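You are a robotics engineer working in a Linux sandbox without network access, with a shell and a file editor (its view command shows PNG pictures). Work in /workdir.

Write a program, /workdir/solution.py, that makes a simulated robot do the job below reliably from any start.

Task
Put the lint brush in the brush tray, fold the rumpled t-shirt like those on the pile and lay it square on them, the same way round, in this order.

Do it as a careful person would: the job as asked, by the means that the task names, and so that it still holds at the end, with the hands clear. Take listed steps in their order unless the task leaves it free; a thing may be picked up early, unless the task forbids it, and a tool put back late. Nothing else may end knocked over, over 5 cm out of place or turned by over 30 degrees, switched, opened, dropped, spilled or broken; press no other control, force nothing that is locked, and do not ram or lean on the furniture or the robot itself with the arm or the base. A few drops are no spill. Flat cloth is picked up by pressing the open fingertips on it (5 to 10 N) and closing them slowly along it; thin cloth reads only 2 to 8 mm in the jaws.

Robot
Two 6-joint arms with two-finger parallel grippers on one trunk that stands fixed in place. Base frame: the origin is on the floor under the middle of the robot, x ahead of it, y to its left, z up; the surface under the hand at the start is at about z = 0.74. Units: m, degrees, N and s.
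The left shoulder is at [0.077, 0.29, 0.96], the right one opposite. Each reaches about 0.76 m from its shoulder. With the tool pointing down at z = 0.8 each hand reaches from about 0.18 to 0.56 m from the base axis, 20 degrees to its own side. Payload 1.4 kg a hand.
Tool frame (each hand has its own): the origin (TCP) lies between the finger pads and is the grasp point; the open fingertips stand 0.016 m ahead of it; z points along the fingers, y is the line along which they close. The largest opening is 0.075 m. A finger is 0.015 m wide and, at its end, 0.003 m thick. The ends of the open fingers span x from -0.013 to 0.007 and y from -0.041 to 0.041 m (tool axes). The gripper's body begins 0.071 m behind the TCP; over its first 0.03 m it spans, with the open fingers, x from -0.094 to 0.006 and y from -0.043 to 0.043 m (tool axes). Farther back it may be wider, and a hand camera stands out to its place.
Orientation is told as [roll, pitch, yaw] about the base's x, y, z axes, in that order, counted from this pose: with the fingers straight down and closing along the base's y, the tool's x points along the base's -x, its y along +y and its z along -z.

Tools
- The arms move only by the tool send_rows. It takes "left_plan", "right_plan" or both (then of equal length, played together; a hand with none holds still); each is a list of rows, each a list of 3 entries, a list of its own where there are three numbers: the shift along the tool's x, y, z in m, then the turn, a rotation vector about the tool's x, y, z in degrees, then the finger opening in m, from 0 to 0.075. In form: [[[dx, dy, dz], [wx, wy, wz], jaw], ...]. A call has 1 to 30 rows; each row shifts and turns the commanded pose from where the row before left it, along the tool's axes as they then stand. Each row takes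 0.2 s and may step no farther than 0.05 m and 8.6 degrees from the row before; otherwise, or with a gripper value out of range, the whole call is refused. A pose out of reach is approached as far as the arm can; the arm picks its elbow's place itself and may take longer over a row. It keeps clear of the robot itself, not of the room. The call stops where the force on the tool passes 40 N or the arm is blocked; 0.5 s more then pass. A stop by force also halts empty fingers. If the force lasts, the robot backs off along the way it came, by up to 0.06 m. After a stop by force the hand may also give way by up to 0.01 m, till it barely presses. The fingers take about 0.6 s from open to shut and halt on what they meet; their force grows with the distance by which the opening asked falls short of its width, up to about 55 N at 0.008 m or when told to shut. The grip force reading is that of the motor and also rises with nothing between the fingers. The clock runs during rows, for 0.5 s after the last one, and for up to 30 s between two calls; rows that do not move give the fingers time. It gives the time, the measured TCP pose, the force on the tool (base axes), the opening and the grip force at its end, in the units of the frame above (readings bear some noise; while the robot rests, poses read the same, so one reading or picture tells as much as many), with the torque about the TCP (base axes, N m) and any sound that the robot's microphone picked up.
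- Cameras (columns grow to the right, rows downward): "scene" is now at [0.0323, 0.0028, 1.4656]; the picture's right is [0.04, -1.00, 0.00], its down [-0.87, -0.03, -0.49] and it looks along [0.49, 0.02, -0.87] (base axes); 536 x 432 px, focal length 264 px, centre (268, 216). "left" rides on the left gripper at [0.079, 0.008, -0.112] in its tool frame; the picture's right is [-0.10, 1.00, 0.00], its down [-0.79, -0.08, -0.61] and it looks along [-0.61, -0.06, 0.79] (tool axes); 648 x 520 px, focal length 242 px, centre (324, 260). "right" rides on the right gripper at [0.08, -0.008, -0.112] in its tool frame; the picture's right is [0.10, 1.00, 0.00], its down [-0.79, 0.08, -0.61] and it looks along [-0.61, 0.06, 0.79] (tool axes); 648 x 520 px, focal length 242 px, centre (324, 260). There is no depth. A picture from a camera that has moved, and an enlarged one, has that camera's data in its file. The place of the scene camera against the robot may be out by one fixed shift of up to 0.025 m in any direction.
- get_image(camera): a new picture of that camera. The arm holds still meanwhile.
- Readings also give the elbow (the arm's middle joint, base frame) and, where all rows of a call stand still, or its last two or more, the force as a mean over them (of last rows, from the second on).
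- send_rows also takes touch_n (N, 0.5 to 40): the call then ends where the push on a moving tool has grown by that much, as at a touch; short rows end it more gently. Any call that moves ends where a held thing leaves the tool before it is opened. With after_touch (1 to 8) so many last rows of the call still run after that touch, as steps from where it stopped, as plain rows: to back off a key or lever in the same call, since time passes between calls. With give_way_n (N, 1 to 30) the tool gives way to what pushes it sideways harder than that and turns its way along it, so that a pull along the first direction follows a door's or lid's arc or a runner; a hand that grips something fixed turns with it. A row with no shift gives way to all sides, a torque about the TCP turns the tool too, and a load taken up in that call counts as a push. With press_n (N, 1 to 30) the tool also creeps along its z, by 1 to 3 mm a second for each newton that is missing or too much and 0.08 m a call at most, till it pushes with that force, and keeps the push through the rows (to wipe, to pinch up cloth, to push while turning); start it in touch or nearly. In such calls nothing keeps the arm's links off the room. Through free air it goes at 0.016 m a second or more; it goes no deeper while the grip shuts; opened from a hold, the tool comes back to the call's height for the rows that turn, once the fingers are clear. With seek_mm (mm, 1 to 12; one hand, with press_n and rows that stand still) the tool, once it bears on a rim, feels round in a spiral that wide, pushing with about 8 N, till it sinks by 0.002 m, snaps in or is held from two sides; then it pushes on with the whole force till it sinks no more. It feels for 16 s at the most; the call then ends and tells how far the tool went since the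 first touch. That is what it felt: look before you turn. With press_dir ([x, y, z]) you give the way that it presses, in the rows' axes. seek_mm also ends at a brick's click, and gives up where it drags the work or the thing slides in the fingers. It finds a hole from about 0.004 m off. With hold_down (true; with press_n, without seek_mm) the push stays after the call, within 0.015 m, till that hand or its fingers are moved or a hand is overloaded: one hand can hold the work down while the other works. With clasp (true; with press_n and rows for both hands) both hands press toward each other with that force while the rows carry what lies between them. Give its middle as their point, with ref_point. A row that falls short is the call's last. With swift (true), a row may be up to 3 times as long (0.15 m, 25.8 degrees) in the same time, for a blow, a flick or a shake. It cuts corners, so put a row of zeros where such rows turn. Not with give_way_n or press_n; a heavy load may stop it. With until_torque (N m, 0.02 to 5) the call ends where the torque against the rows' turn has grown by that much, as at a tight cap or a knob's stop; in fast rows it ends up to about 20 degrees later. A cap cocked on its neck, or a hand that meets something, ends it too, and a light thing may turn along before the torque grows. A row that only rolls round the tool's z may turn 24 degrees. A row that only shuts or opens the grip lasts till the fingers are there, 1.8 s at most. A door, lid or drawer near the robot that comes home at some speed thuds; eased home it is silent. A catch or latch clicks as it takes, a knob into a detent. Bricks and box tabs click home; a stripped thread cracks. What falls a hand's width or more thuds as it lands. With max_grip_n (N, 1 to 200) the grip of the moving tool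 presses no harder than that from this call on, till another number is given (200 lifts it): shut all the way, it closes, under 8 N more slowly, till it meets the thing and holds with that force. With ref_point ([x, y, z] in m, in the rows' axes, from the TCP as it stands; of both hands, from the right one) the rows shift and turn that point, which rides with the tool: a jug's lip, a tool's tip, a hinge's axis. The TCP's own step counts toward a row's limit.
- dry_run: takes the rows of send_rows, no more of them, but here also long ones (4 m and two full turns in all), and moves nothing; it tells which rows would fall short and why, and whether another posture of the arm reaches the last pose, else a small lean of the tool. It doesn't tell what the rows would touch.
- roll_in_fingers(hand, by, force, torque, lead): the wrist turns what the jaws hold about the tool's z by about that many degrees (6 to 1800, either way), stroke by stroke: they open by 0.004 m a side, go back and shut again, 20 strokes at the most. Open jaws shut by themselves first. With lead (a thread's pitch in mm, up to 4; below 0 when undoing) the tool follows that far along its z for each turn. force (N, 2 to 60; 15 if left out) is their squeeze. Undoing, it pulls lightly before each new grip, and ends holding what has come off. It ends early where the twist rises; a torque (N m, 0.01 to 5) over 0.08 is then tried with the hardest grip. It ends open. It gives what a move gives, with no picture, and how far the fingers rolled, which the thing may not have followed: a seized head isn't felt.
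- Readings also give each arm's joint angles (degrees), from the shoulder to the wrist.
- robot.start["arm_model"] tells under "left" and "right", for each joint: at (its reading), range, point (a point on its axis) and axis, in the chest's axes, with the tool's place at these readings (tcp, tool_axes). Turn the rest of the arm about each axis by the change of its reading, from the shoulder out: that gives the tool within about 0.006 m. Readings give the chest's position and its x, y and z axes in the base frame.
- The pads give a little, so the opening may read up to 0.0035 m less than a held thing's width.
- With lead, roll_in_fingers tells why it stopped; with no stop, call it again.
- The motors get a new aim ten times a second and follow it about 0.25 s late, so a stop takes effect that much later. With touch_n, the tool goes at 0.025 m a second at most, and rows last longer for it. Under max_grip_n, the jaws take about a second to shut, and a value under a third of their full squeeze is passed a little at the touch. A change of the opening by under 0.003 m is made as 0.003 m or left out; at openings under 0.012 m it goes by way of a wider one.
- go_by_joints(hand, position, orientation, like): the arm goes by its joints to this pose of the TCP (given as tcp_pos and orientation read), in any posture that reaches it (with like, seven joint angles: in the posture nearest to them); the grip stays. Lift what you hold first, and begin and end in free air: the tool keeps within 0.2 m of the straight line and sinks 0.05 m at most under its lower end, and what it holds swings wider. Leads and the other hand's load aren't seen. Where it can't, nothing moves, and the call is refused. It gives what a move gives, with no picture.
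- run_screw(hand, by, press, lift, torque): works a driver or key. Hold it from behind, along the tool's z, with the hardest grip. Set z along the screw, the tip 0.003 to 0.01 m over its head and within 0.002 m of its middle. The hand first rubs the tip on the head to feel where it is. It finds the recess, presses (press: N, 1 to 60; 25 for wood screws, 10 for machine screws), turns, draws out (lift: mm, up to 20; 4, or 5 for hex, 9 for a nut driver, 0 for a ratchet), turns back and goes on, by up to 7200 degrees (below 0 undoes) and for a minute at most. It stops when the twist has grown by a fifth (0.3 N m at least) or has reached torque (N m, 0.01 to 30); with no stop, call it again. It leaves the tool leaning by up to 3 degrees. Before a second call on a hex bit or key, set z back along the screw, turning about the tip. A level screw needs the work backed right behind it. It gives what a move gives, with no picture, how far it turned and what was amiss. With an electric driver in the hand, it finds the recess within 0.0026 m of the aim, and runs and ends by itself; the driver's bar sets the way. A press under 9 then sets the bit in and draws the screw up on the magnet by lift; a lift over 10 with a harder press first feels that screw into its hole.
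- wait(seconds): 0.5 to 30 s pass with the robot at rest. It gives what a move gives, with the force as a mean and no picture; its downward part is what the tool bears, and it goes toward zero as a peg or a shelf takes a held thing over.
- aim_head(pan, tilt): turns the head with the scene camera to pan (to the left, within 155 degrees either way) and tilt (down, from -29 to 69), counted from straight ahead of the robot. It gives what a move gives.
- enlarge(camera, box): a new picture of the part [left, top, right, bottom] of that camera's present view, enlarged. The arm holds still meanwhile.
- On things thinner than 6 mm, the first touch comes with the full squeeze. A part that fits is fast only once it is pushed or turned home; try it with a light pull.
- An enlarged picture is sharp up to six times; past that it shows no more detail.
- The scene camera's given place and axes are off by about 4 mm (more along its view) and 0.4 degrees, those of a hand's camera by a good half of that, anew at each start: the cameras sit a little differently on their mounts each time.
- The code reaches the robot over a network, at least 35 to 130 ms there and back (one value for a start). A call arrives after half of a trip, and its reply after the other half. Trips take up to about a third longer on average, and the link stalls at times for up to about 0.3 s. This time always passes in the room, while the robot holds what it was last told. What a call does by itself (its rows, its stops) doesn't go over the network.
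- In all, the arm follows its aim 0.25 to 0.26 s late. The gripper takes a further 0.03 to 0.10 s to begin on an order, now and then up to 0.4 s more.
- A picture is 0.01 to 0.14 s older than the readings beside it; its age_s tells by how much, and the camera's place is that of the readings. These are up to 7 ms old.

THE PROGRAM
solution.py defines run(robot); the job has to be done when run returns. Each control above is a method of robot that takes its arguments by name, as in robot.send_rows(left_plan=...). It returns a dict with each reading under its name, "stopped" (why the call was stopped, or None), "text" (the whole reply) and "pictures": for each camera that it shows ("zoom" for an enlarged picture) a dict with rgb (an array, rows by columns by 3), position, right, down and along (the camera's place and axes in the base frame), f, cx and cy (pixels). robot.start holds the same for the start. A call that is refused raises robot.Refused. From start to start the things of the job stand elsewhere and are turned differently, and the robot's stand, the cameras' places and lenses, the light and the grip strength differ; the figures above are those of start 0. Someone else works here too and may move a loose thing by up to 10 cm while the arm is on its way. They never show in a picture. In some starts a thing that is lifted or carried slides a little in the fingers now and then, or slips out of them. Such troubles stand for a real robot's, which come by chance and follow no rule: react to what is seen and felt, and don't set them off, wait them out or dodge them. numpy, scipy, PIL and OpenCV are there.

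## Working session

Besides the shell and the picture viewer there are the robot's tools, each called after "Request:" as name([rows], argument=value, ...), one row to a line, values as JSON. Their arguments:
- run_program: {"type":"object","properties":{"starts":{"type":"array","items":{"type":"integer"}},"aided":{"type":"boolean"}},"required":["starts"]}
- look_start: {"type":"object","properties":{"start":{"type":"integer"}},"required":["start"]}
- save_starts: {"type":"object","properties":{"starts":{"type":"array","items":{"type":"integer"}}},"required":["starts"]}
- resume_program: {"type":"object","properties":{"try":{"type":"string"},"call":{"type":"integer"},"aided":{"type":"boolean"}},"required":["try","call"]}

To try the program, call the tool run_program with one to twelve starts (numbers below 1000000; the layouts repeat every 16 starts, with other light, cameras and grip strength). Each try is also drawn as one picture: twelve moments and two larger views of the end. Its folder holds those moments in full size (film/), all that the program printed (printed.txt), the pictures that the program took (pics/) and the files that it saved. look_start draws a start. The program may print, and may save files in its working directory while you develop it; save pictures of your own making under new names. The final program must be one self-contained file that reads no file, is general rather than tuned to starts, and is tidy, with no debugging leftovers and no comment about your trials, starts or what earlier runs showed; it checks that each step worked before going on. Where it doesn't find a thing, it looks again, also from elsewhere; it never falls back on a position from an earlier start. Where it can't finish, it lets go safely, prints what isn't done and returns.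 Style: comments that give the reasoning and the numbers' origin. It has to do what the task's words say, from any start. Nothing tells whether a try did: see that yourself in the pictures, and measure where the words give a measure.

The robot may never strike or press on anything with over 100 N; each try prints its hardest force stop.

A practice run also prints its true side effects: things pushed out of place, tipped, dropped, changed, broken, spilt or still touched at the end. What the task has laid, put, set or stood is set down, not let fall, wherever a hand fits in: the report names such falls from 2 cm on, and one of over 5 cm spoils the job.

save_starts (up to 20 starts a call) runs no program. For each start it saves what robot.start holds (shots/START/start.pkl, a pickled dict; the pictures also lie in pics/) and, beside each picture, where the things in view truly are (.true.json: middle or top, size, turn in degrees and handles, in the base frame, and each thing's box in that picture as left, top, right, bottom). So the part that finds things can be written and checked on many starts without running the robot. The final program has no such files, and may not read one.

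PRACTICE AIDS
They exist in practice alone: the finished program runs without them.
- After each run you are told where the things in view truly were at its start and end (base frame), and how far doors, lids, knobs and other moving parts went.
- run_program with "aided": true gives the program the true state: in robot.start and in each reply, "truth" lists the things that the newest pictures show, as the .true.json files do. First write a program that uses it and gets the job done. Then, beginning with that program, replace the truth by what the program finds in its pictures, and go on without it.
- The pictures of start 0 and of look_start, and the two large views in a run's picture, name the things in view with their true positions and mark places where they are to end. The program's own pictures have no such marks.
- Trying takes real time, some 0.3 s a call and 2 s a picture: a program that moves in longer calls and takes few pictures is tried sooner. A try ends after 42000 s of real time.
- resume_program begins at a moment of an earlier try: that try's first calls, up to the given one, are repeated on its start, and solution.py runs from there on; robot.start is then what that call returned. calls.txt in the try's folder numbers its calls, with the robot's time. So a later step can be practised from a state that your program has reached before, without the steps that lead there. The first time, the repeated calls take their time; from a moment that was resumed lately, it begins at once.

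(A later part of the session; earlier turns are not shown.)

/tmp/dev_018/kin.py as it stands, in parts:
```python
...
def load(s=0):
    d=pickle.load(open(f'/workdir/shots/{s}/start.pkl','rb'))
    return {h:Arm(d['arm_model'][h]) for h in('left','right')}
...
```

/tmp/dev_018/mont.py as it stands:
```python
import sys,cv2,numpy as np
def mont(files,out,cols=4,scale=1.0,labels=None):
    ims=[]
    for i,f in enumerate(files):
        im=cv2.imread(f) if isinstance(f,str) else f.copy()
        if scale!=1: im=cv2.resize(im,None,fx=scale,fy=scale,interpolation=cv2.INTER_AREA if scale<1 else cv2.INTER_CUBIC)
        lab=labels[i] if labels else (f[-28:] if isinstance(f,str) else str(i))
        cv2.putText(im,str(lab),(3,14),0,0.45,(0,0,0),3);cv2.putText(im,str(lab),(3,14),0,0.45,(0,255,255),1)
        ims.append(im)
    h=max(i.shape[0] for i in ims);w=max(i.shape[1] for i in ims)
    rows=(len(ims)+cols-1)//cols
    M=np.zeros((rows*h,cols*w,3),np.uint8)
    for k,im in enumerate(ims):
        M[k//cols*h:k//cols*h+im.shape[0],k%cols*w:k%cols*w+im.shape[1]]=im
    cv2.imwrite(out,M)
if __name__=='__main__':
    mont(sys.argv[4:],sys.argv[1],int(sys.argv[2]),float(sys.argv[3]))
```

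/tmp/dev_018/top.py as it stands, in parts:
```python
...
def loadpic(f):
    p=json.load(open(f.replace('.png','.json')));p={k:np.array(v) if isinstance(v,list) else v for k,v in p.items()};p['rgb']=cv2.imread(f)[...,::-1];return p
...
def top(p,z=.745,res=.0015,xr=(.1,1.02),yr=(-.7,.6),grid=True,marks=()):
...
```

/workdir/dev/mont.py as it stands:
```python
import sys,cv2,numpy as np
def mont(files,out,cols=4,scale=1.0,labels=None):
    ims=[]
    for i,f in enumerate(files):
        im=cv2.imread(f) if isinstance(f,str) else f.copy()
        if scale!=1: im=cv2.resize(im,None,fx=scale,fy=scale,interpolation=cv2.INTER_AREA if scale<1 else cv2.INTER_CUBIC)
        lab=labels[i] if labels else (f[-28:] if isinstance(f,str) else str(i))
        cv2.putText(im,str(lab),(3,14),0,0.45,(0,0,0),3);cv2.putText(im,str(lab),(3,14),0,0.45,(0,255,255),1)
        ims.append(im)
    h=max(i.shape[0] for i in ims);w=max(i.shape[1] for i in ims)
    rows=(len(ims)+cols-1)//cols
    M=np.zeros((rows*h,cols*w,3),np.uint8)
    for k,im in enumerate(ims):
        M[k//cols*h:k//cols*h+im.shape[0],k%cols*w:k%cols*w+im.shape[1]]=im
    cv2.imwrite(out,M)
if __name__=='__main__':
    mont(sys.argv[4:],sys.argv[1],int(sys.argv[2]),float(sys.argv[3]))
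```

```bash
cd /workdir; cat dev/brush.py; cat dev/planD.py; cat dev/dbg.py; cat dev/st.py dev/stage.py dev/v.py dev/m.py dev/lays.py; cat /tmp/m1.py
```

```text
from motion import *

GRIP_BACK = 0.036
HANDLE = 0.011
RELAY, RELAY_YAW = np.array([0.325, 0.21]), -5.0


def brush_attitude(body, hand, spot, yaw):
    """Fingers across the handle. The right hand takes it leaned, as it has to be at the far tray, so the brush lands nearly flat."""
    reach = body.reach[hand]
    turns = sorted((yaw, yaw + 180), key=lambda turn: abs(wrap(turn)))
    options = [attitude(turns[0], lean, turns[0] + 90) for lean in (22, 26, 30) if hand == "right"]
    options += [reach.leaned(spot, attitude(turn), lean) for turn in turns for lean in range(0, 57, 2)]
    for R in options:
        if min(reach.slack(spot, R), reach.slack(spot + 0.04 * UP, R)) > 0.012:
            return R
    raise Trouble("the brush is out of reach")


def grip_brush(body, hand, middle, yaw, on_cloth):
    """Grip the handle just behind the head. Returns the gripped point of its axis, the brush's bearing and the tool's attitude."""
    spot = at(middle - GRIP_BACK * heading(yaw), TABLE)
    R = brush_attitude(body, hand, spot, yaw)
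    high = 0.06 if spot[1] > 0.19 else 0.1
    body.must({hand: [(spot + [0.02, 0, 0.17], R, OPEN), (spot + high * UP, R, OPEN)]})
    near = body.glance(hand, middle, TABLE + BRUSH_TOP, 0.16)
    pad = find_pad(near)
    body.robot.log('pad', hand, middle.round(3), round(yaw), pad)
    if pad:
        # A pad that looks too long lies higher than the table: on the shirt or on the pile.
        eye = near.pic["position"][2]
        top = eye - (eye - near.z) * PAD_LENGTH / pad[2]
        top = np.clip(top, near.z, near.z + 0.045) if on_cloth else near.z
        yaw += wrap(pad[1] - yaw, 180)
        seen = near.lift(pad[0], top) - PAD_TO_MIDDLE * heading(yaw)
        if np.linalg.norm(seen - middle) > 0.045 + top - near.z:
            raise Trouble("the brush has been moved")
        spot = at(seen - GRIP_BACK * heading(yaw), top - BRUSH_TOP)
        R = brush_attitude(body, hand, spot, yaw)
    tip = spot + HANDLE * UP + 0.008 * R[:, 2] + 0.014 * abs(R[2, 1]) * UP
    # Along the fingers' own line the handle stays between them, whatever its true height.
    above = tip - 0.04 * R[:, 2]
    body.must({hand: (above, R, 0.058)}, step=0.03)
    body.settle({hand: above}, tries=1)
    body.play(body.tracks({hand: [(body.aim[hand][0] + 0.034 * R[:, 2], None, None)]}, 0.012))
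    body.press_shut([hand], TABLE, 2, 0.04)
    if not 0.015 < body.width(hand) < 0.04:
        raise Trouble("the fingers missed the brush's handle")
    return spot + HANDLE * UP, yaw, R, tip


def carry_brush(body, hand, way, step):
    body.must({hand: way}, step=step)
    if body.width(hand) < 0.012:
        raise Trouble("the brush slipped out of the fingers")


def let_go_brush(body, hand):
    p, R = body.aim[hand]
    body.jaws([hand], [0.042])
    body.go({hand: [(p - 0.045 * R[:, 2] + 0.02 * UP, R, None), (p - 0.1 * R[:, 2] + 0.06 * UP, R, None)]}, step=[0.02, 0.045])


def pass_brush_on(body, middle, yaw, on_cloth):
    """The left hand lays the brush where the right hand, which alone reaches the tray, can take it."""
    hold, yaw, R, tip = grip_brush(body, "left", middle, yaw, on_cloth)
    turn = wrap(RELAY_YAW - yaw, 180)
    R2 = attitude(RELAY_YAW)
    goal = at(RELAY - GRIP_BACK * heading(yaw + turn), TABLE + 0.004)
    carry_brush(body, "left", [(at(goal, tip[2] + 0.025), R2, None), (goal, R2, None)], [0.03, 0.012])
    let_go_brush(body, "left")
    body.park(["left"])


def tray_pose(body, tray, hold, yaw, R, tip):
    """Tool pose that lays the held brush along the tray's middle, rolled as little as the reach allows."""
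    centre, tray_yaw = tray[:2]
    along = heading(tray_yaw)
    centre = centre - along * np.clip(0.1 * along @ (centre - body.reach["right"].base), -0.012, 0.012)
    for roll in sorted(range(-20, 51, 2), key=abs):
        for head in (tray_yaw, tray_yaw + 180):
            out = head + 90 if heading(head + 90) @ (centre - body.reach["right"].base) > 0 else head - 90
            out += 0.4 * wrap(body.reach["right"].toward(centre) - out)
            turn = tilt(roll, out) @ spin(np.radians(head - yaw) * UP)
            # A rolled head touches the tray's floor with its edge, 0.024 m from the axis.
            goal = at(centre - GRIP_BACK * heading(head), TABLE + 0.006 + HANDLE + 0.02 * abs(np.sin(np.radians(roll)))) + turn @ (tip - hold)
            R2 = turn @ R
            if min(body.reach["right"].slack(goal + rise * UP, R2) for rise in (0, 0.035)) > 0.012:
                return goal, R2
    raise Trouble("the tray is out of reach")


def tray_offset(body, tray):
    """How far the right hand's camera sees the tray to the side of where the scene camera put it."""
    centre, yaw = tray[:2]
    near = body.glance("right", centre, TABLE + TRAY_RIM * 0.7, 0.2)
    side = heading(wrap(yaw + 90, 180))
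    # Only the picture above the fingertips is free of the gripper.
    free = near.seen & (project(near.pic, np.dstack([near.xy, np.full(near.seen.shape, near.z)]))[..., 1] < project(near.pic, body.pose("right")[0])[1] - 10)
    along, across = (near.xy - centre) @ heading(yaw), (near.xy - centre) @ side
    band = free & (np.abs(along) < 0.1) & (np.abs(across) < 0.095) & ~near.blue
    dull = opened(band & (near.light < 0.7 * np.percentile(near.light[band], 90)), 0.004)
    if dull.sum() < 500:
        return np.zeros(2)
    # The held brush hides the far rim; the near one is 0.056 m from the middle.
    shift = np.percentile(across[dull], 1) + 0.056
    body.robot.log('tray', round(shift, 3), dull.sum())
    return side * shift if abs(shift) < 0.03 else np.zeros(2)


def put_in_tray(body, middle, yaw, on_cloth):
    body.must({"right": (np.array([0.32, -0.1, 0.935]), attitude(20), None)})
    hold, yaw, R, tip = grip_brush(body, "right", middle, yaw, on_cloth)
    tray = find_tray(body.look())
    if tray is None:
        raise Trouble("the tray is not to be seen")
    goal, R2 = tray_pose(body, tray, hold, yaw, R, tip)
    # Low over the rumpled shirt (0.05 m high), so that a brush that slips doesn't fall far.
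    half = R @ spin(Rotation.from_matrix(R.T @ R2).as_rotvec() / 2)
    carry_brush(body, "right", [(at(tip, 0.83), R, None), (np.array([0.47, -0.06, 0.85]), half, None),
                                (at(goal - [0.04, 0, 0], 0.84), R2, None), (goal + 0.04 * UP, R2, None)], [0.025, 0.04, 0.04, 0.025])
    goal = goal + at(tray_offset(body, tray), 0)
    body.play(body.tracks({"right": [(goal + 0.025 * UP + body.aim["right"][0] - body.pose("right")[0], R2, None)]}, 0.015))
    body.settle({"right": goal + 0.025 * UP}, tries=1)
    body.play(body.tracks({"right": [(body.aim["right"][0] - 0.027 * UP, None, None)]}, 0.009))
    let_go_brush(body, "right")
    body.park(["right"])


def in_tray(brush, tray):
    """Both ends of the brush (0.185 x 0.048 m) lie within the tray's floor (0.25 x 0.1 m)."""
    ends = brush[0] + np.outer([-0.085, 0.085], heading(brush[1])) - tray[0]
    return np.all(np.abs(ends @ heading(tray[1])) < 0.125) and np.all(np.abs(ends @ heading(tray[1] + 90)) < [0.04, 0.025])


def stow_brush(body):
    for attempt in range(8):
        plan = body.look()
        brush, tray = find_brush(plan), find_tray(plan)
        body.robot.log('brush', brush, tray)
        try:
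            if not brush or not tray:
                raise Trouble("the brush or its tray is not to be seen")
            if in_tray(brush, tray):
                return
            grip = at(brush[0] - GRIP_BACK * heading(brush[1]), TABLE)
            on_cloth = plan.blue[np.linalg.norm(plan.xy - grip[:2], axis=-1) < 0.04].mean() > 0.35
            if grip[1] > 0.19 and (np.linalg.norm(brush[0] - RELAY) > 0.035 or abs(wrap(brush[1] - RELAY_YAW, 180)) > 20):
                pass_brush_on(body, *brush, on_cloth)
            else:
                put_in_tray(body, *brush, on_cloth)
        except Trouble as trouble:
            print("Brush:", trouble)
            body.give_up_hold()
    raise Trouble("the brush is not in its tray")
from cloth import *


def hang(body, pile, right_yaw=15, line_yaws=(-20, 50)):
    plan = body.look()
    mask = shirt_mask(plan, pile.mask)
    side = FarSide(plan, mask)
    if side.sharp > 0.009 and 0.13 < side.inward < 0.225:
        shoulder = side.top[np.argmin(np.abs(np.linalg.norm(side.top - side.collar, axis=1) - 0.084))]
    else:
        shoulder = side.shoulder(0.09)
    hem = ends_of_line(plan, mask, side.corner - 0.088 * side.across, side.axis)[1]
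    turned = bearing(side.across)
    body.robot.log('turn', 'area', round(mask.sum() * Plan.CELL ** 2, 4), side.collar, *np.round([side.sharp, side.inward, side.length, turned], 3), hem, shoulder)
    take(body, plan, pile, {"left": Grip(hem, -side.axis, min(turned, 0) - 14, dip=3), "right": Grip(shoulder, side.axis, turned + right_yaw, 0.009, 0.046)})
    line = Line(body, min(np.linalg.norm(hem - shoulder) - 0.045, 0.6), dict(zip(HANDS, line_yaws)))
    line.move([(0.53, 0.93, 0.01)])
    return line


def lay_strip(body, line, lag=0.018, near=0.255, width=0.286, out=0.6, top=1.32, low=0.0, bulge=0.03):
    line.move([(0.52, top - 0.05, 0.03), (0.52, top, 0)], rest=1)
    line.tighten(lag)
    body.robot.get_image(camera="scene")
    turn = TABLE + width + low
    line.move([(0.5, top + 0.01, 0), (out, top - 0.02, 0), (out - 0.06, 1.22, 0.003), (near + 0.06, turn + 0.045, 0.005), (near, turn, 0.008)], step=[0.02, 0.04, 0.04, 0.035, 0.02], rest=1)
    body.robot.get_image(camera="scene")
    line.yaws = {"left": -20, "right": 20}
    far = near + width - 0.008
    line.move([(near + 0.05, turn - 0.045, 0.008), (near + width / 2 + bulge / 2, TABLE + width / 2 + bulge / 2, lag), (far - 0.04, TABLE + 0.075, lag + 0.005), (far, 0.78, lag + 0.015), (far, 0.756, lag + 0.02)],
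              step=[0.02, 0.025, 0.025, 0.02, 0.02])
    body.release({"left": 0.008 * Y, "right": -0.008 * Y})
    body.park()


def fold_onto_pile(body, pile, length=0.365):
    plan = body.look()
    mask = shirt_mask(plan, pile.mask)
    edge, near, far, axis, across = strip_of(plan, mask)
    middle = (near[0] + far[0]) / 2
    middle = middle + axis * ((edge @ axis).min() + length - middle @ axis)
    sides = ends_of_line(plan, mask, middle, across)
    body.robot.log('strip', round(bearing(near[1]), 1), round(bearing(far[1]), 1), round((far[0] - near[0]) @ across, 3), round(np.ptp(edge @ axis), 3), sides)
    grips = {"left": Grip(sides[1], -across, bearing(across) - 80, 0.01, 0.048, dip=5), "right": Grip(sides[0], across, -57, 0.008, 0.048, dip=5, lean=28)}
    spots = take(body, plan, pile, grips)
    carry_folded(body, pile, spots, length)


def carry_folded(body, pile, spots, length):
    span = np.linalg.norm(spots["right"] - spots["left"]) + 0.004
    mid = (spots["left"] + spots["right"]) / 2
    ahead = heading(wrap(pile.yaw, 180))
    first, last = bearing(spots["left"] - spots["right"]), bearing(ahead) + 90
    end = pile.middle + body.offset() - (length / 2 - 0.008) * ahead
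    touch = end + (length - 0.008) * ahead
    body.robot.log('carry', spots, end, touch, span)

    def go(stops, step, **how):
        ways = {h: [] for h in HANDS}
        for xy, z, turn, left, right in stops:
            ways["left"].append((at(xy + span / 2 * heading(turn), z), left, None))
            ways["right"].append((at(xy - span / 2 * heading(turn), z), right, None))
        body.go(ways, step=step, **how)

    high = PILE_TOP + length + 0.035
    go([(mid - [0, 0.06], 0.83, first, attitude(-80), attitude(-57, 30, 115)), (mid - [0.01, 0.19], 0.99, first + 5, attitude(-75), attitude(-45, 30, 80)),
        (np.array([0.38, -0.24]), high, 25, attitude(-60), attitude(-25, 30, 30))], 0.03)
    body.robot.get_image(camera="scene")
    go([(np.array([0.44, -0.34]), high, 60, attitude(-35), attitude(0, 30)), (touch - 0.03 * ahead, high, last, attitude(-20), attitude(20, 40))], 0.03, rest=2)
    body.robot.get_image(camera="scene")
    body.robot.get_image(camera="right")
    go([(touch, PILE_TOP + length + 0.01, last, attitude(-20), attitude(20, 40)), (touch, PILE_TOP + length - 0.02, last, attitude(-20), attitude(20, 40))], 0.015)
    body.robot.get_image(camera="scene")
    L = lambda back: tilt(back, 180) @ tilt(40, -90) @ attitude(-15)
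    Rr = lambda back: tilt(back, 180) @ tilt(15, 90) @ attitude(25)
    go([(touch - 0.17 * ahead, PILE_TOP + length - 0.17, last, L(0), Rr(0)), (end + 0.06 * ahead, PILE_TOP + 0.1, last, L(25), Rr(20)),
        (end, PILE_TOP + 0.045, last, L(30), Rr(25)), (end, PILE_TOP + 0.018, last, L(30), Rr(25))], [0.025, 0.025, 0.02, 0.015])
    body.robot.get_image(camera="scene")
    body.release({"left": 0.012 * Y, "right": -0.012 * Y})
    body.go({"left": (np.array([0.3, 0.0, 0.98]), attitude(-45), None), "right": (np.array([0.27, -0.52, 0.96]), attitude(-10), None)})
    body.park()
import sys,time,pickle,json,numpy as np
class Spy:
    """logs every call to log.txt"""
    def __init__(s,robot):
        s._r=robot;s.Refused=robot.Refused;s.start=dict(robot.start);s.n=0;s.t0=time.time();s.truth=robot.start.get('truth')
        s.f=open('log.txt','w',buffering=1)
        if 'arm_model' not in s.start: s.start['arm_model']=pickle.load(open('/workdir/shots/0/start.pkl','rb'))['arm_model']
        s.body=None
    def log(s,*a): print(*a,file=s.f)
    def shirt(s):
        for t in s.truth or []:
            if t['name']=='cleanroom t-shirt': return t
    def __getattr__(s,name):
        fn=getattr(s._r,name)
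        def call(**kw):
            r=fn(**kw);s.n+=1
            if r.get('truth'): s.truth=r['truth']
            o={k:(len(v) if 'plan' in k else v) for k,v in kw.items()}
            s.log(f'#{s.n} {name} {o} t={r.get("clock")} real={time.time()-s.t0:.0f}',*(['STOP',r['stopped']] if r.get('stopped') else []),*[f'!!{k}: {v}' for k,v in r.items() if 'reach' in k or 'sound' in k or 'short' in k])
            if name=='send_rows':
                for h in('left','right'):
                    if h+'_plan' in kw: s.log('     ',h[0],r[h+'_tcp_pos'],r[h+'_orientation'],'F',r[h+'_wrist_force'],'w',r[h+'_width'],'g',r[h+'_gripper_force'])
            if name in('enlarge','get_image') and kw['camera']=='scene' and r.get('truth') and s.shirt():
                t=s.shirt();s.log('      shirt',t.get('own_corners'),'neck',t.get('neck'),'open',t.get('lies_open'),'top',t.get('top_z'),{k:v for k,v in t.items() if k not in('own_corners','neck','lies_open','top_z','corners','box','name','centre')})
            if name=='enlarge' and r.get('truth'): s.log('      things',[(t['name'][:10],t.get('centre') or t.get('top'),t.get('yaw'),t.get('tilt'),t.get('size')) for t in r['truth'] if t['name']!='cleanroom t-shirt'])
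            return r
        return call
def which(robot):
    import os
    return int(os.getcwd().split('start')[-1].split('_')[0])
def state(body,tag):
    pickle.dump(dict(aim=body.aim,jaw=body.jaw,view=body.view,shifts=body.shifts,pile=getattr(body,"pile",None),n=body.robot.n),open(f'state_{tag}.pkl','wb'));body.robot.log('== state',tag,'after call',body.robot.n)
def restore(body,path):
    d=pickle.load(open(path,'rb'));body.aim=d['aim'];body.jaw=d['jaw'];body.view=d["view"];body.shifts=d.get("shifts",[np.array([0,.003])]*3);body.pile=d["pile"]
"""st.py out cols res run tags [starts]: top view of the first zoom picture after each named state"""
import sys,glob,re,os
from top import *
from mont import mont
out,cols,res,run,tags=sys.argv[1:6];starts=sys.argv[6:];ims=[];lab=[]
for d in sorted(glob.glob(f'runs/{run}_start*'),key=lambda d:int(d.split('start')[-1])):
    s=d.split('start')[-1]
    if starts and s not in starts: continue
    txt=open(d+'/log.txt').read();z=sorted(glob.glob(d+'/pics/*zoom.png'))
    for tag in tags.split(','):
        m=re.search(r'== state '+tag+r'\b',txt)
        k=len(re.findall(r'#\d+ enlarge',txt[:m.start()])) if m else 999
        if k>=len(z):
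            continue
        p=loadpic(z[k]);p['position']=p['position']+[.004,.001,-.013]
        yr=(-.6,-.1) if tag=='done' else (float(os.environ.get('Y0',-.3)),.5)
        ims.append(top(p,z=.79 if tag=='done' else .745,res=float(res),xr=(.15,float(os.environ.get('X1',.76))),yr=yr));lab.append(f'{s} {tag}')
mont(ims,out,int(cols),1,lab)
"""stage.py run stage... : log lines of the named stages, compact"""
import sys,re,glob
run=sys.argv[1];want=sys.argv[2].split(',');starts=sys.argv[3:]
for d in sorted(glob.glob(f'runs/{run}_start*')):
    if starts and d.split('start')[-1] not in starts: continue
    txt=open(d+'/log.txt').read();parts=re.split(r'== state (\w+).*\n',txt);print('=====',d)
    for body,name in zip(parts[::2],parts[1::2]+['rest']):
        if name not in want: continue
        out=[]
        for l in body.split('\n'):
            if re.match(r'#\d+ (get_image|enlarge)',l) or l.strip().startswith(('shirt','things')) or not l: continue
            l=re.sub(r"\{'(left|right)_plan': (\d+)(, 'right_plan': \d+)?",r'\2',l);l=re.sub(r" real=\d+|'press_dir': \[.*?\], |'|send_rows|\}| hand out of reach, approached as far as the arm can","",l)
            l=re.sub(r'(\.\d{3})\d+',r'\1',l);l=re.sub(r'\[([-\d]+)\.\d, ([-\d]+)\.\d, ([-\d]+)\.\d\]',r'[\1 \2 \3]',l).replace('0.','.').replace(',','')
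            if l.startswith('  '): out[-1]+=' |'+l.strip()
            else: out.append(l)
        print('\n'.join(out))
"""v.py out cols res file... : top views for scene pictures"""
import sys,glob
from top import *
from mont import mont
fs=sys.argv[4:];ims=[]
for f in fs:
    p=loadpic(f)
    if 'zoom' in f or 'scene' in f: p['position']=p['position']+[.004,.001,-.013]
    ims.append(top(p,res=float(sys.argv[3]),xr=(.14,.8),yr=(float(__import__("os").environ.get("Y0",-.62)),.52)))
mont(ims,sys.argv[1],int(sys.argv[2]),1,[f.replace('runs/','').replace('/pics','') for f in fs])
"""m.py out cols height file... : montage with a common height"""
import sys,cv2
from mont import mont
H=int(sys.argv[3]);fs=sys.argv[4:];ims=[cv2.imread(f) for f in fs]
mont([cv2.resize(i,None,fx=H/i.shape[0],fy=H/i.shape[0],interpolation=cv2.INTER_AREA) for i in ims],sys.argv[1],int(sys.argv[2]),1,[f.replace('runs/','').replace('/pics','') for f in fs])
import sys,glob,re;sys.path.insert(0,'/workdir/dev')
from cloth import *
from top import loadpic
def plan_of(f,z=.745):
    p=loadpic(f);return Plan(dict(p,position=p['position']+np.array([.004,.001,-.013])),z,WORK)
def states(run,tags):
    for d in sorted(glob.glob(f'/workdir/runs/{run}_start*'),key=lambda d:int(d.split('start')[-1])):
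        txt=open(d+'/log.txt').read();z=sorted(glob.glob(d+'/pics/*zoom.png'))
        for m in re.finditer(r'== state (\w+)',txt):
            k=len(re.findall(r'#\d+ enlarge',txt[:m.start()]))
            if m.group(1).rstrip('0123456789') in tags and k<len(z): yield d.split('/')[-1].replace('_start',':'),m.group(1),z[k]
import sys;sys.path.insert(0,'/workdir/dev')
from lays import *
pm=find_pile(plan_of(sorted(glob.glob('/workdir/runs/020_start4/pics/*zoom.png'))[3]))
for run in sys.argv[1:]:
  for d,tag,f in states(run,('down','up','flat')):
    plan=plan_of(f)
    try:
        mask=shirt_mask(plan,pm);s=FarSide(plan,mask);edge=s.edge
        low,high=np.percentile(edge[:,1],[1,99]);p,a=side_line(plan,mask,np.linspace(low+.06,high-.05,25),0);ac=np.array([a[1],-a[0]])
        c=find_collar(edge,-a);inner=~grown(~mask,.012)
        white=inner&~plan.blue
        L=np.log(plan.light);dog=cv2.GaussianBlur(L,(0,0),1.5)-cv2.GaussianBlur(L,(0,0),5)
        zone=~grown(~mask,.025)&((plan.xy-p)@ac>.13)&(plan.xy[...,1]>.1)
        print(d,tag,'area %.3f'%(mask.sum()*4e-6),'skew %.1f'%(bearing(s.axis)-bearing(a)),'wide %.3f'%((s.point-p)@ac),'len %.3f'%np.ptp(edge@a),'collar',c and sorted(round(float((q-p)@ac),3) for q in c[:2]),c and round(wrap(bearing(c[2])-bearing(-a))),'in %.3f'%s.inward,'tip %.3f'%((s.tip-s.point)@s.across),'white',white.sum(),(inner&(dog>.13)).sum(),'rough %.3f'%dog[zone].std())
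    except Exception as e: print(d,tag,repr(e))
```

```bash
cd /workdir; ls runs | tail -30; grep "== state" runs/031_start0/log.txt; python3 dev/st.py view/a.png 4 0.0016 031 flat,strip,packet,done; ls runs/031_start0/pics | tail -50
```

```text
020_start0
020_start1
020_start2
020_start3
020_start4
020_start5
021_start4
022_start0
022_start1
022_start2
023_start4
024_start4
025_start4
026_start0
027_start4
028_start4
029_start4
030_start4
031_start0
031_start1
031_start2
031_start3
031_start4
031_start5
032_start0
032_start1
032_start2
032_start3
032_start4
032_start5
== state brush after call 45
== state down after call 74
== state up after call 94
== state flat after call 115
== state strip after call 129
== state pleat after call 141
== state packet after call 163
== state done after call 190
111_scene.json
111_scene.png
117_zoom.json
117_zoom.png
120_left.json
120_left.png
121_right.json
121_right.png
136_scene.json
136_scene.png
142_zoom.json
142_zoom.png
144_left.json
144_left.png
145_right.json
145_right.png
158_zoom.json
158_zoom.png
161_left.json
161_left.png
162_right.json
162_right.png
172_zoom.json
172_zoom.png
174_right.json
174_right.png
183_left.json
183_left.png
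192_scene.json
192_scene.png
197_zoom.json
197_zoom.png
199_left.json
199_left.png
207_right.json
207_right.png
215_scene.json
215_scene.png
217_scene.json
217_scene.png
218_right.json
218_right.png
220_scene.json
220_scene.png
221_right.json
221_right.png
225_zoom.json
225_zoom.png
226_zoom.json
226_zoom.png
```

View /workdir/view/a.png

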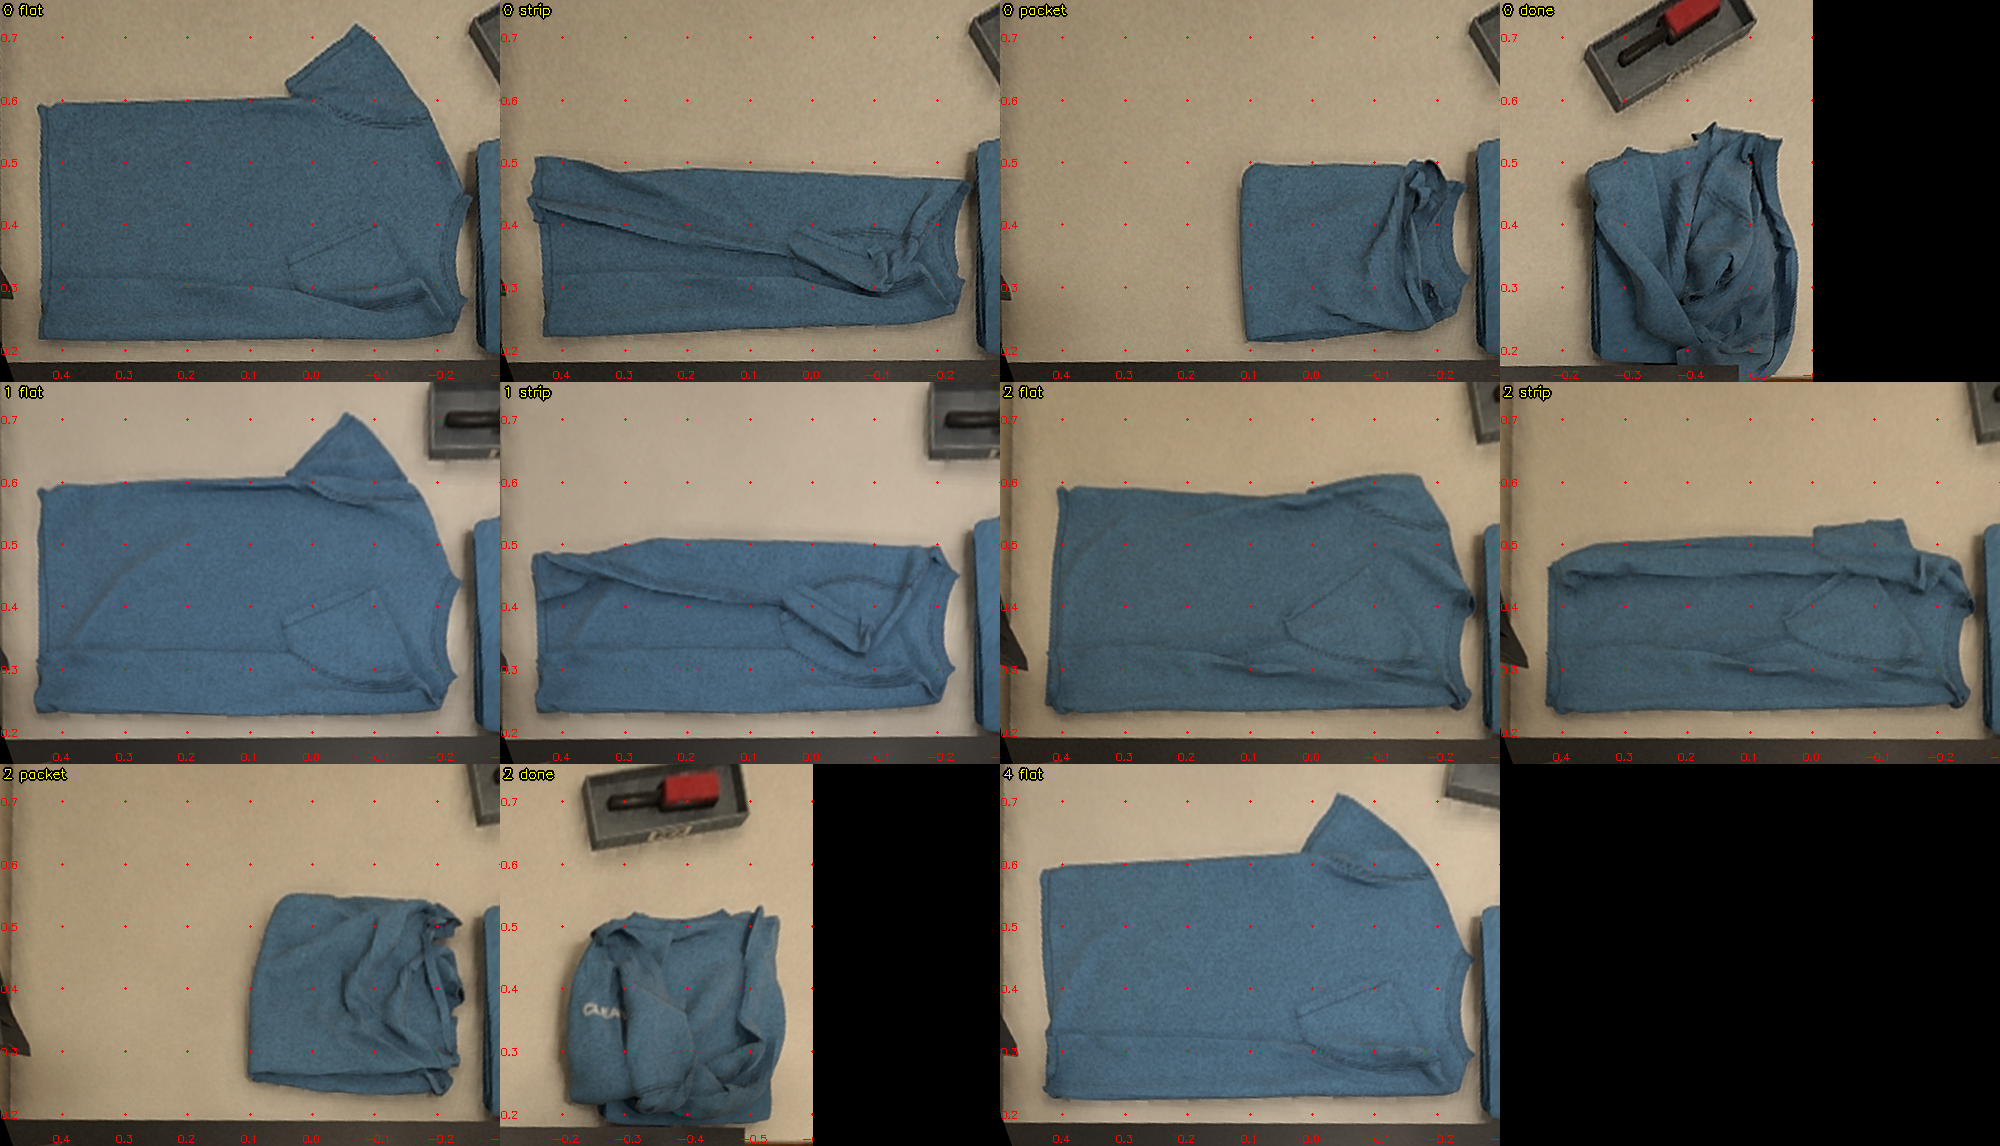

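View /workdir/start0/pics/000_scene.png

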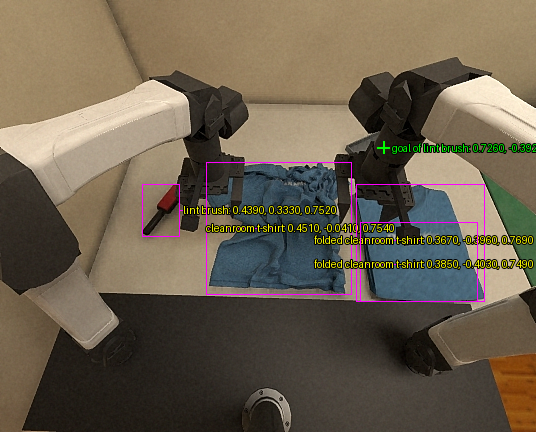

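```bash
cd /workdir; python3 dev/st.py view/a.png 4 0.0016 032 up,strip,done 0 1 3 4; python3 - <<'E'
import sys;sys.path.insert(0,'dev')
from top import *
import glob,cv2
f=sorted(glob.glob('runs/031_start0/pics/*zoom.png'))[4]
p=loadpic(f);p['position']=p['position']+[.004,.001,-.013]
cv2.imwrite('view/b.png',top(p,z=.779,res=.0008,xr=(.15,.62),yr=(-.62,-.18)))
E
cat dev/top.py; python3 -c "
import json;print(json.dumps(json.load(open('/workdir/shots/0/pics/000_scene.true.json')))[:2500])"
```

```text
import sys,json,cv2,numpy as np
def loadpic(f):
    p=json.load(open(f.replace('.png','.json')));p={k:np.array(v) if isinstance(v,list) else v for k,v in p.items()};p['rgb']=cv2.imread(f)[...,::-1];return p
def proj(p,X):
    d=np.asarray(X)-p['position'];z=d@p['along']
    return np.stack([p['cx']+p['f']*(d@p['right'])/z,p['cy']+p['f']*(d@p['down'])/z],-1)
def ray(p,u,v,z=.74):
    d=p['along']+p['right']*(u-p['cx'])/p['f']+p['down']*(v-p['cy'])/p['f']
    return p['position']+d*(z-p['position'][2])/d[2]
def top(p,z=.745,res=.0015,xr=(.1,1.02),yr=(-.7,.6),grid=True,marks=()):
    xs=np.arange(xr[1],xr[0],-res);ys=np.arange(yr[1],yr[0],-res)
    X=np.stack(np.broadcast_arrays(xs[:,None],ys[None],z),-1);uv=proj(p,X).astype(np.float32)
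    im=cv2.remap(np.ascontiguousarray(p['rgb'][...,::-1]),uv[...,0]-.5,uv[...,1]-.5,cv2.INTER_CUBIC)
    if grid:
        for x in np.arange(np.ceil(xr[0]*10),xr[1]*10)/10:
            v=int((xr[1]-x)/res);cv2.putText(im,f'{x:.1f}',(0,v+4),0,.35,(0,0,255),1)
            for y in np.arange(np.ceil(yr[0]*10),yr[1]*10)/10: cv2.circle(im,(int((yr[1]-y)/res),v),1,(0,0,255),-1)
        for y in np.arange(np.ceil(yr[0]*10),yr[1]*10)/10: cv2.putText(im,f'{y:.1f}',(int((yr[1]-y)/res)-10,im.shape[0]-4),0,.35,(0,0,255),1)
    for m in marks: cv2.drawMarker(im,(int((yr[1]-m[1])/res),int((xr[1]-m[0])/res)),(0,255,0),0,8)
    return im
if __name__=='__main__':
    from mont import mont
    mont([top(loadpic(f),res=float(sys.argv[3])) for f in sys.argv[4:]],sys.argv[1],int(sys.argv[2]),1,[f[-30:] for f in sys.argv[4:]])
{"time_s": 0.0, "things": [{"name": "lint brush", "centre": [0.439, 0.333, 0.752], "size": [0.185, 0.048, 0.025], "yaw": -24.0, "tilt": 0, "foot_top_z": [0.74, 0.765], "box": [142, 184, 179, 236]}, {"name": "brush tray", "top": [0.726, -0.392, 0.744], "size": [0.25, 0.1], "yaw": -59.0}, {"name": "cleanroom t-shirt", "centre": [0.451, -0.041, 0.754], "corners": [[0.212, 0.164, 0.742], [0.196, -0.188, 0.774], [0.568, -0.246, 0.744], [0.594, 0.231, 0.747]], "top_z": 0.792, "own_corners": [[0.212, 0.164, 0.742], [0.201, -0.19, 0.764], [0.577, -0.237, 0.743], [0.594, 0.231, 0.747]], "lies_open": 0.44, "neck": [0.597, -0.049, 0.77], "box": [206, 162, 351, 294]}, {"name": "folded cleanroom t-shirt", "centre": [0.367, -0.396, 0.769], "size": [0.286, 0.372, 0.02], "yaw": -89.0, "tilt": 0, "foot_top_z": [0.76, 0.779], "box": [356, 184, 484, 301]}, {"name": "folded cleanroom t-shirt", "centre": [0.385, -0.403, 0.749], "size": [0.286, 0.372, 0.02], "yaw": -91.0, "tilt": 0, "foot_top_z":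 [0.736, 0.762], "box": [360, 222, 477, 301]}]}
```

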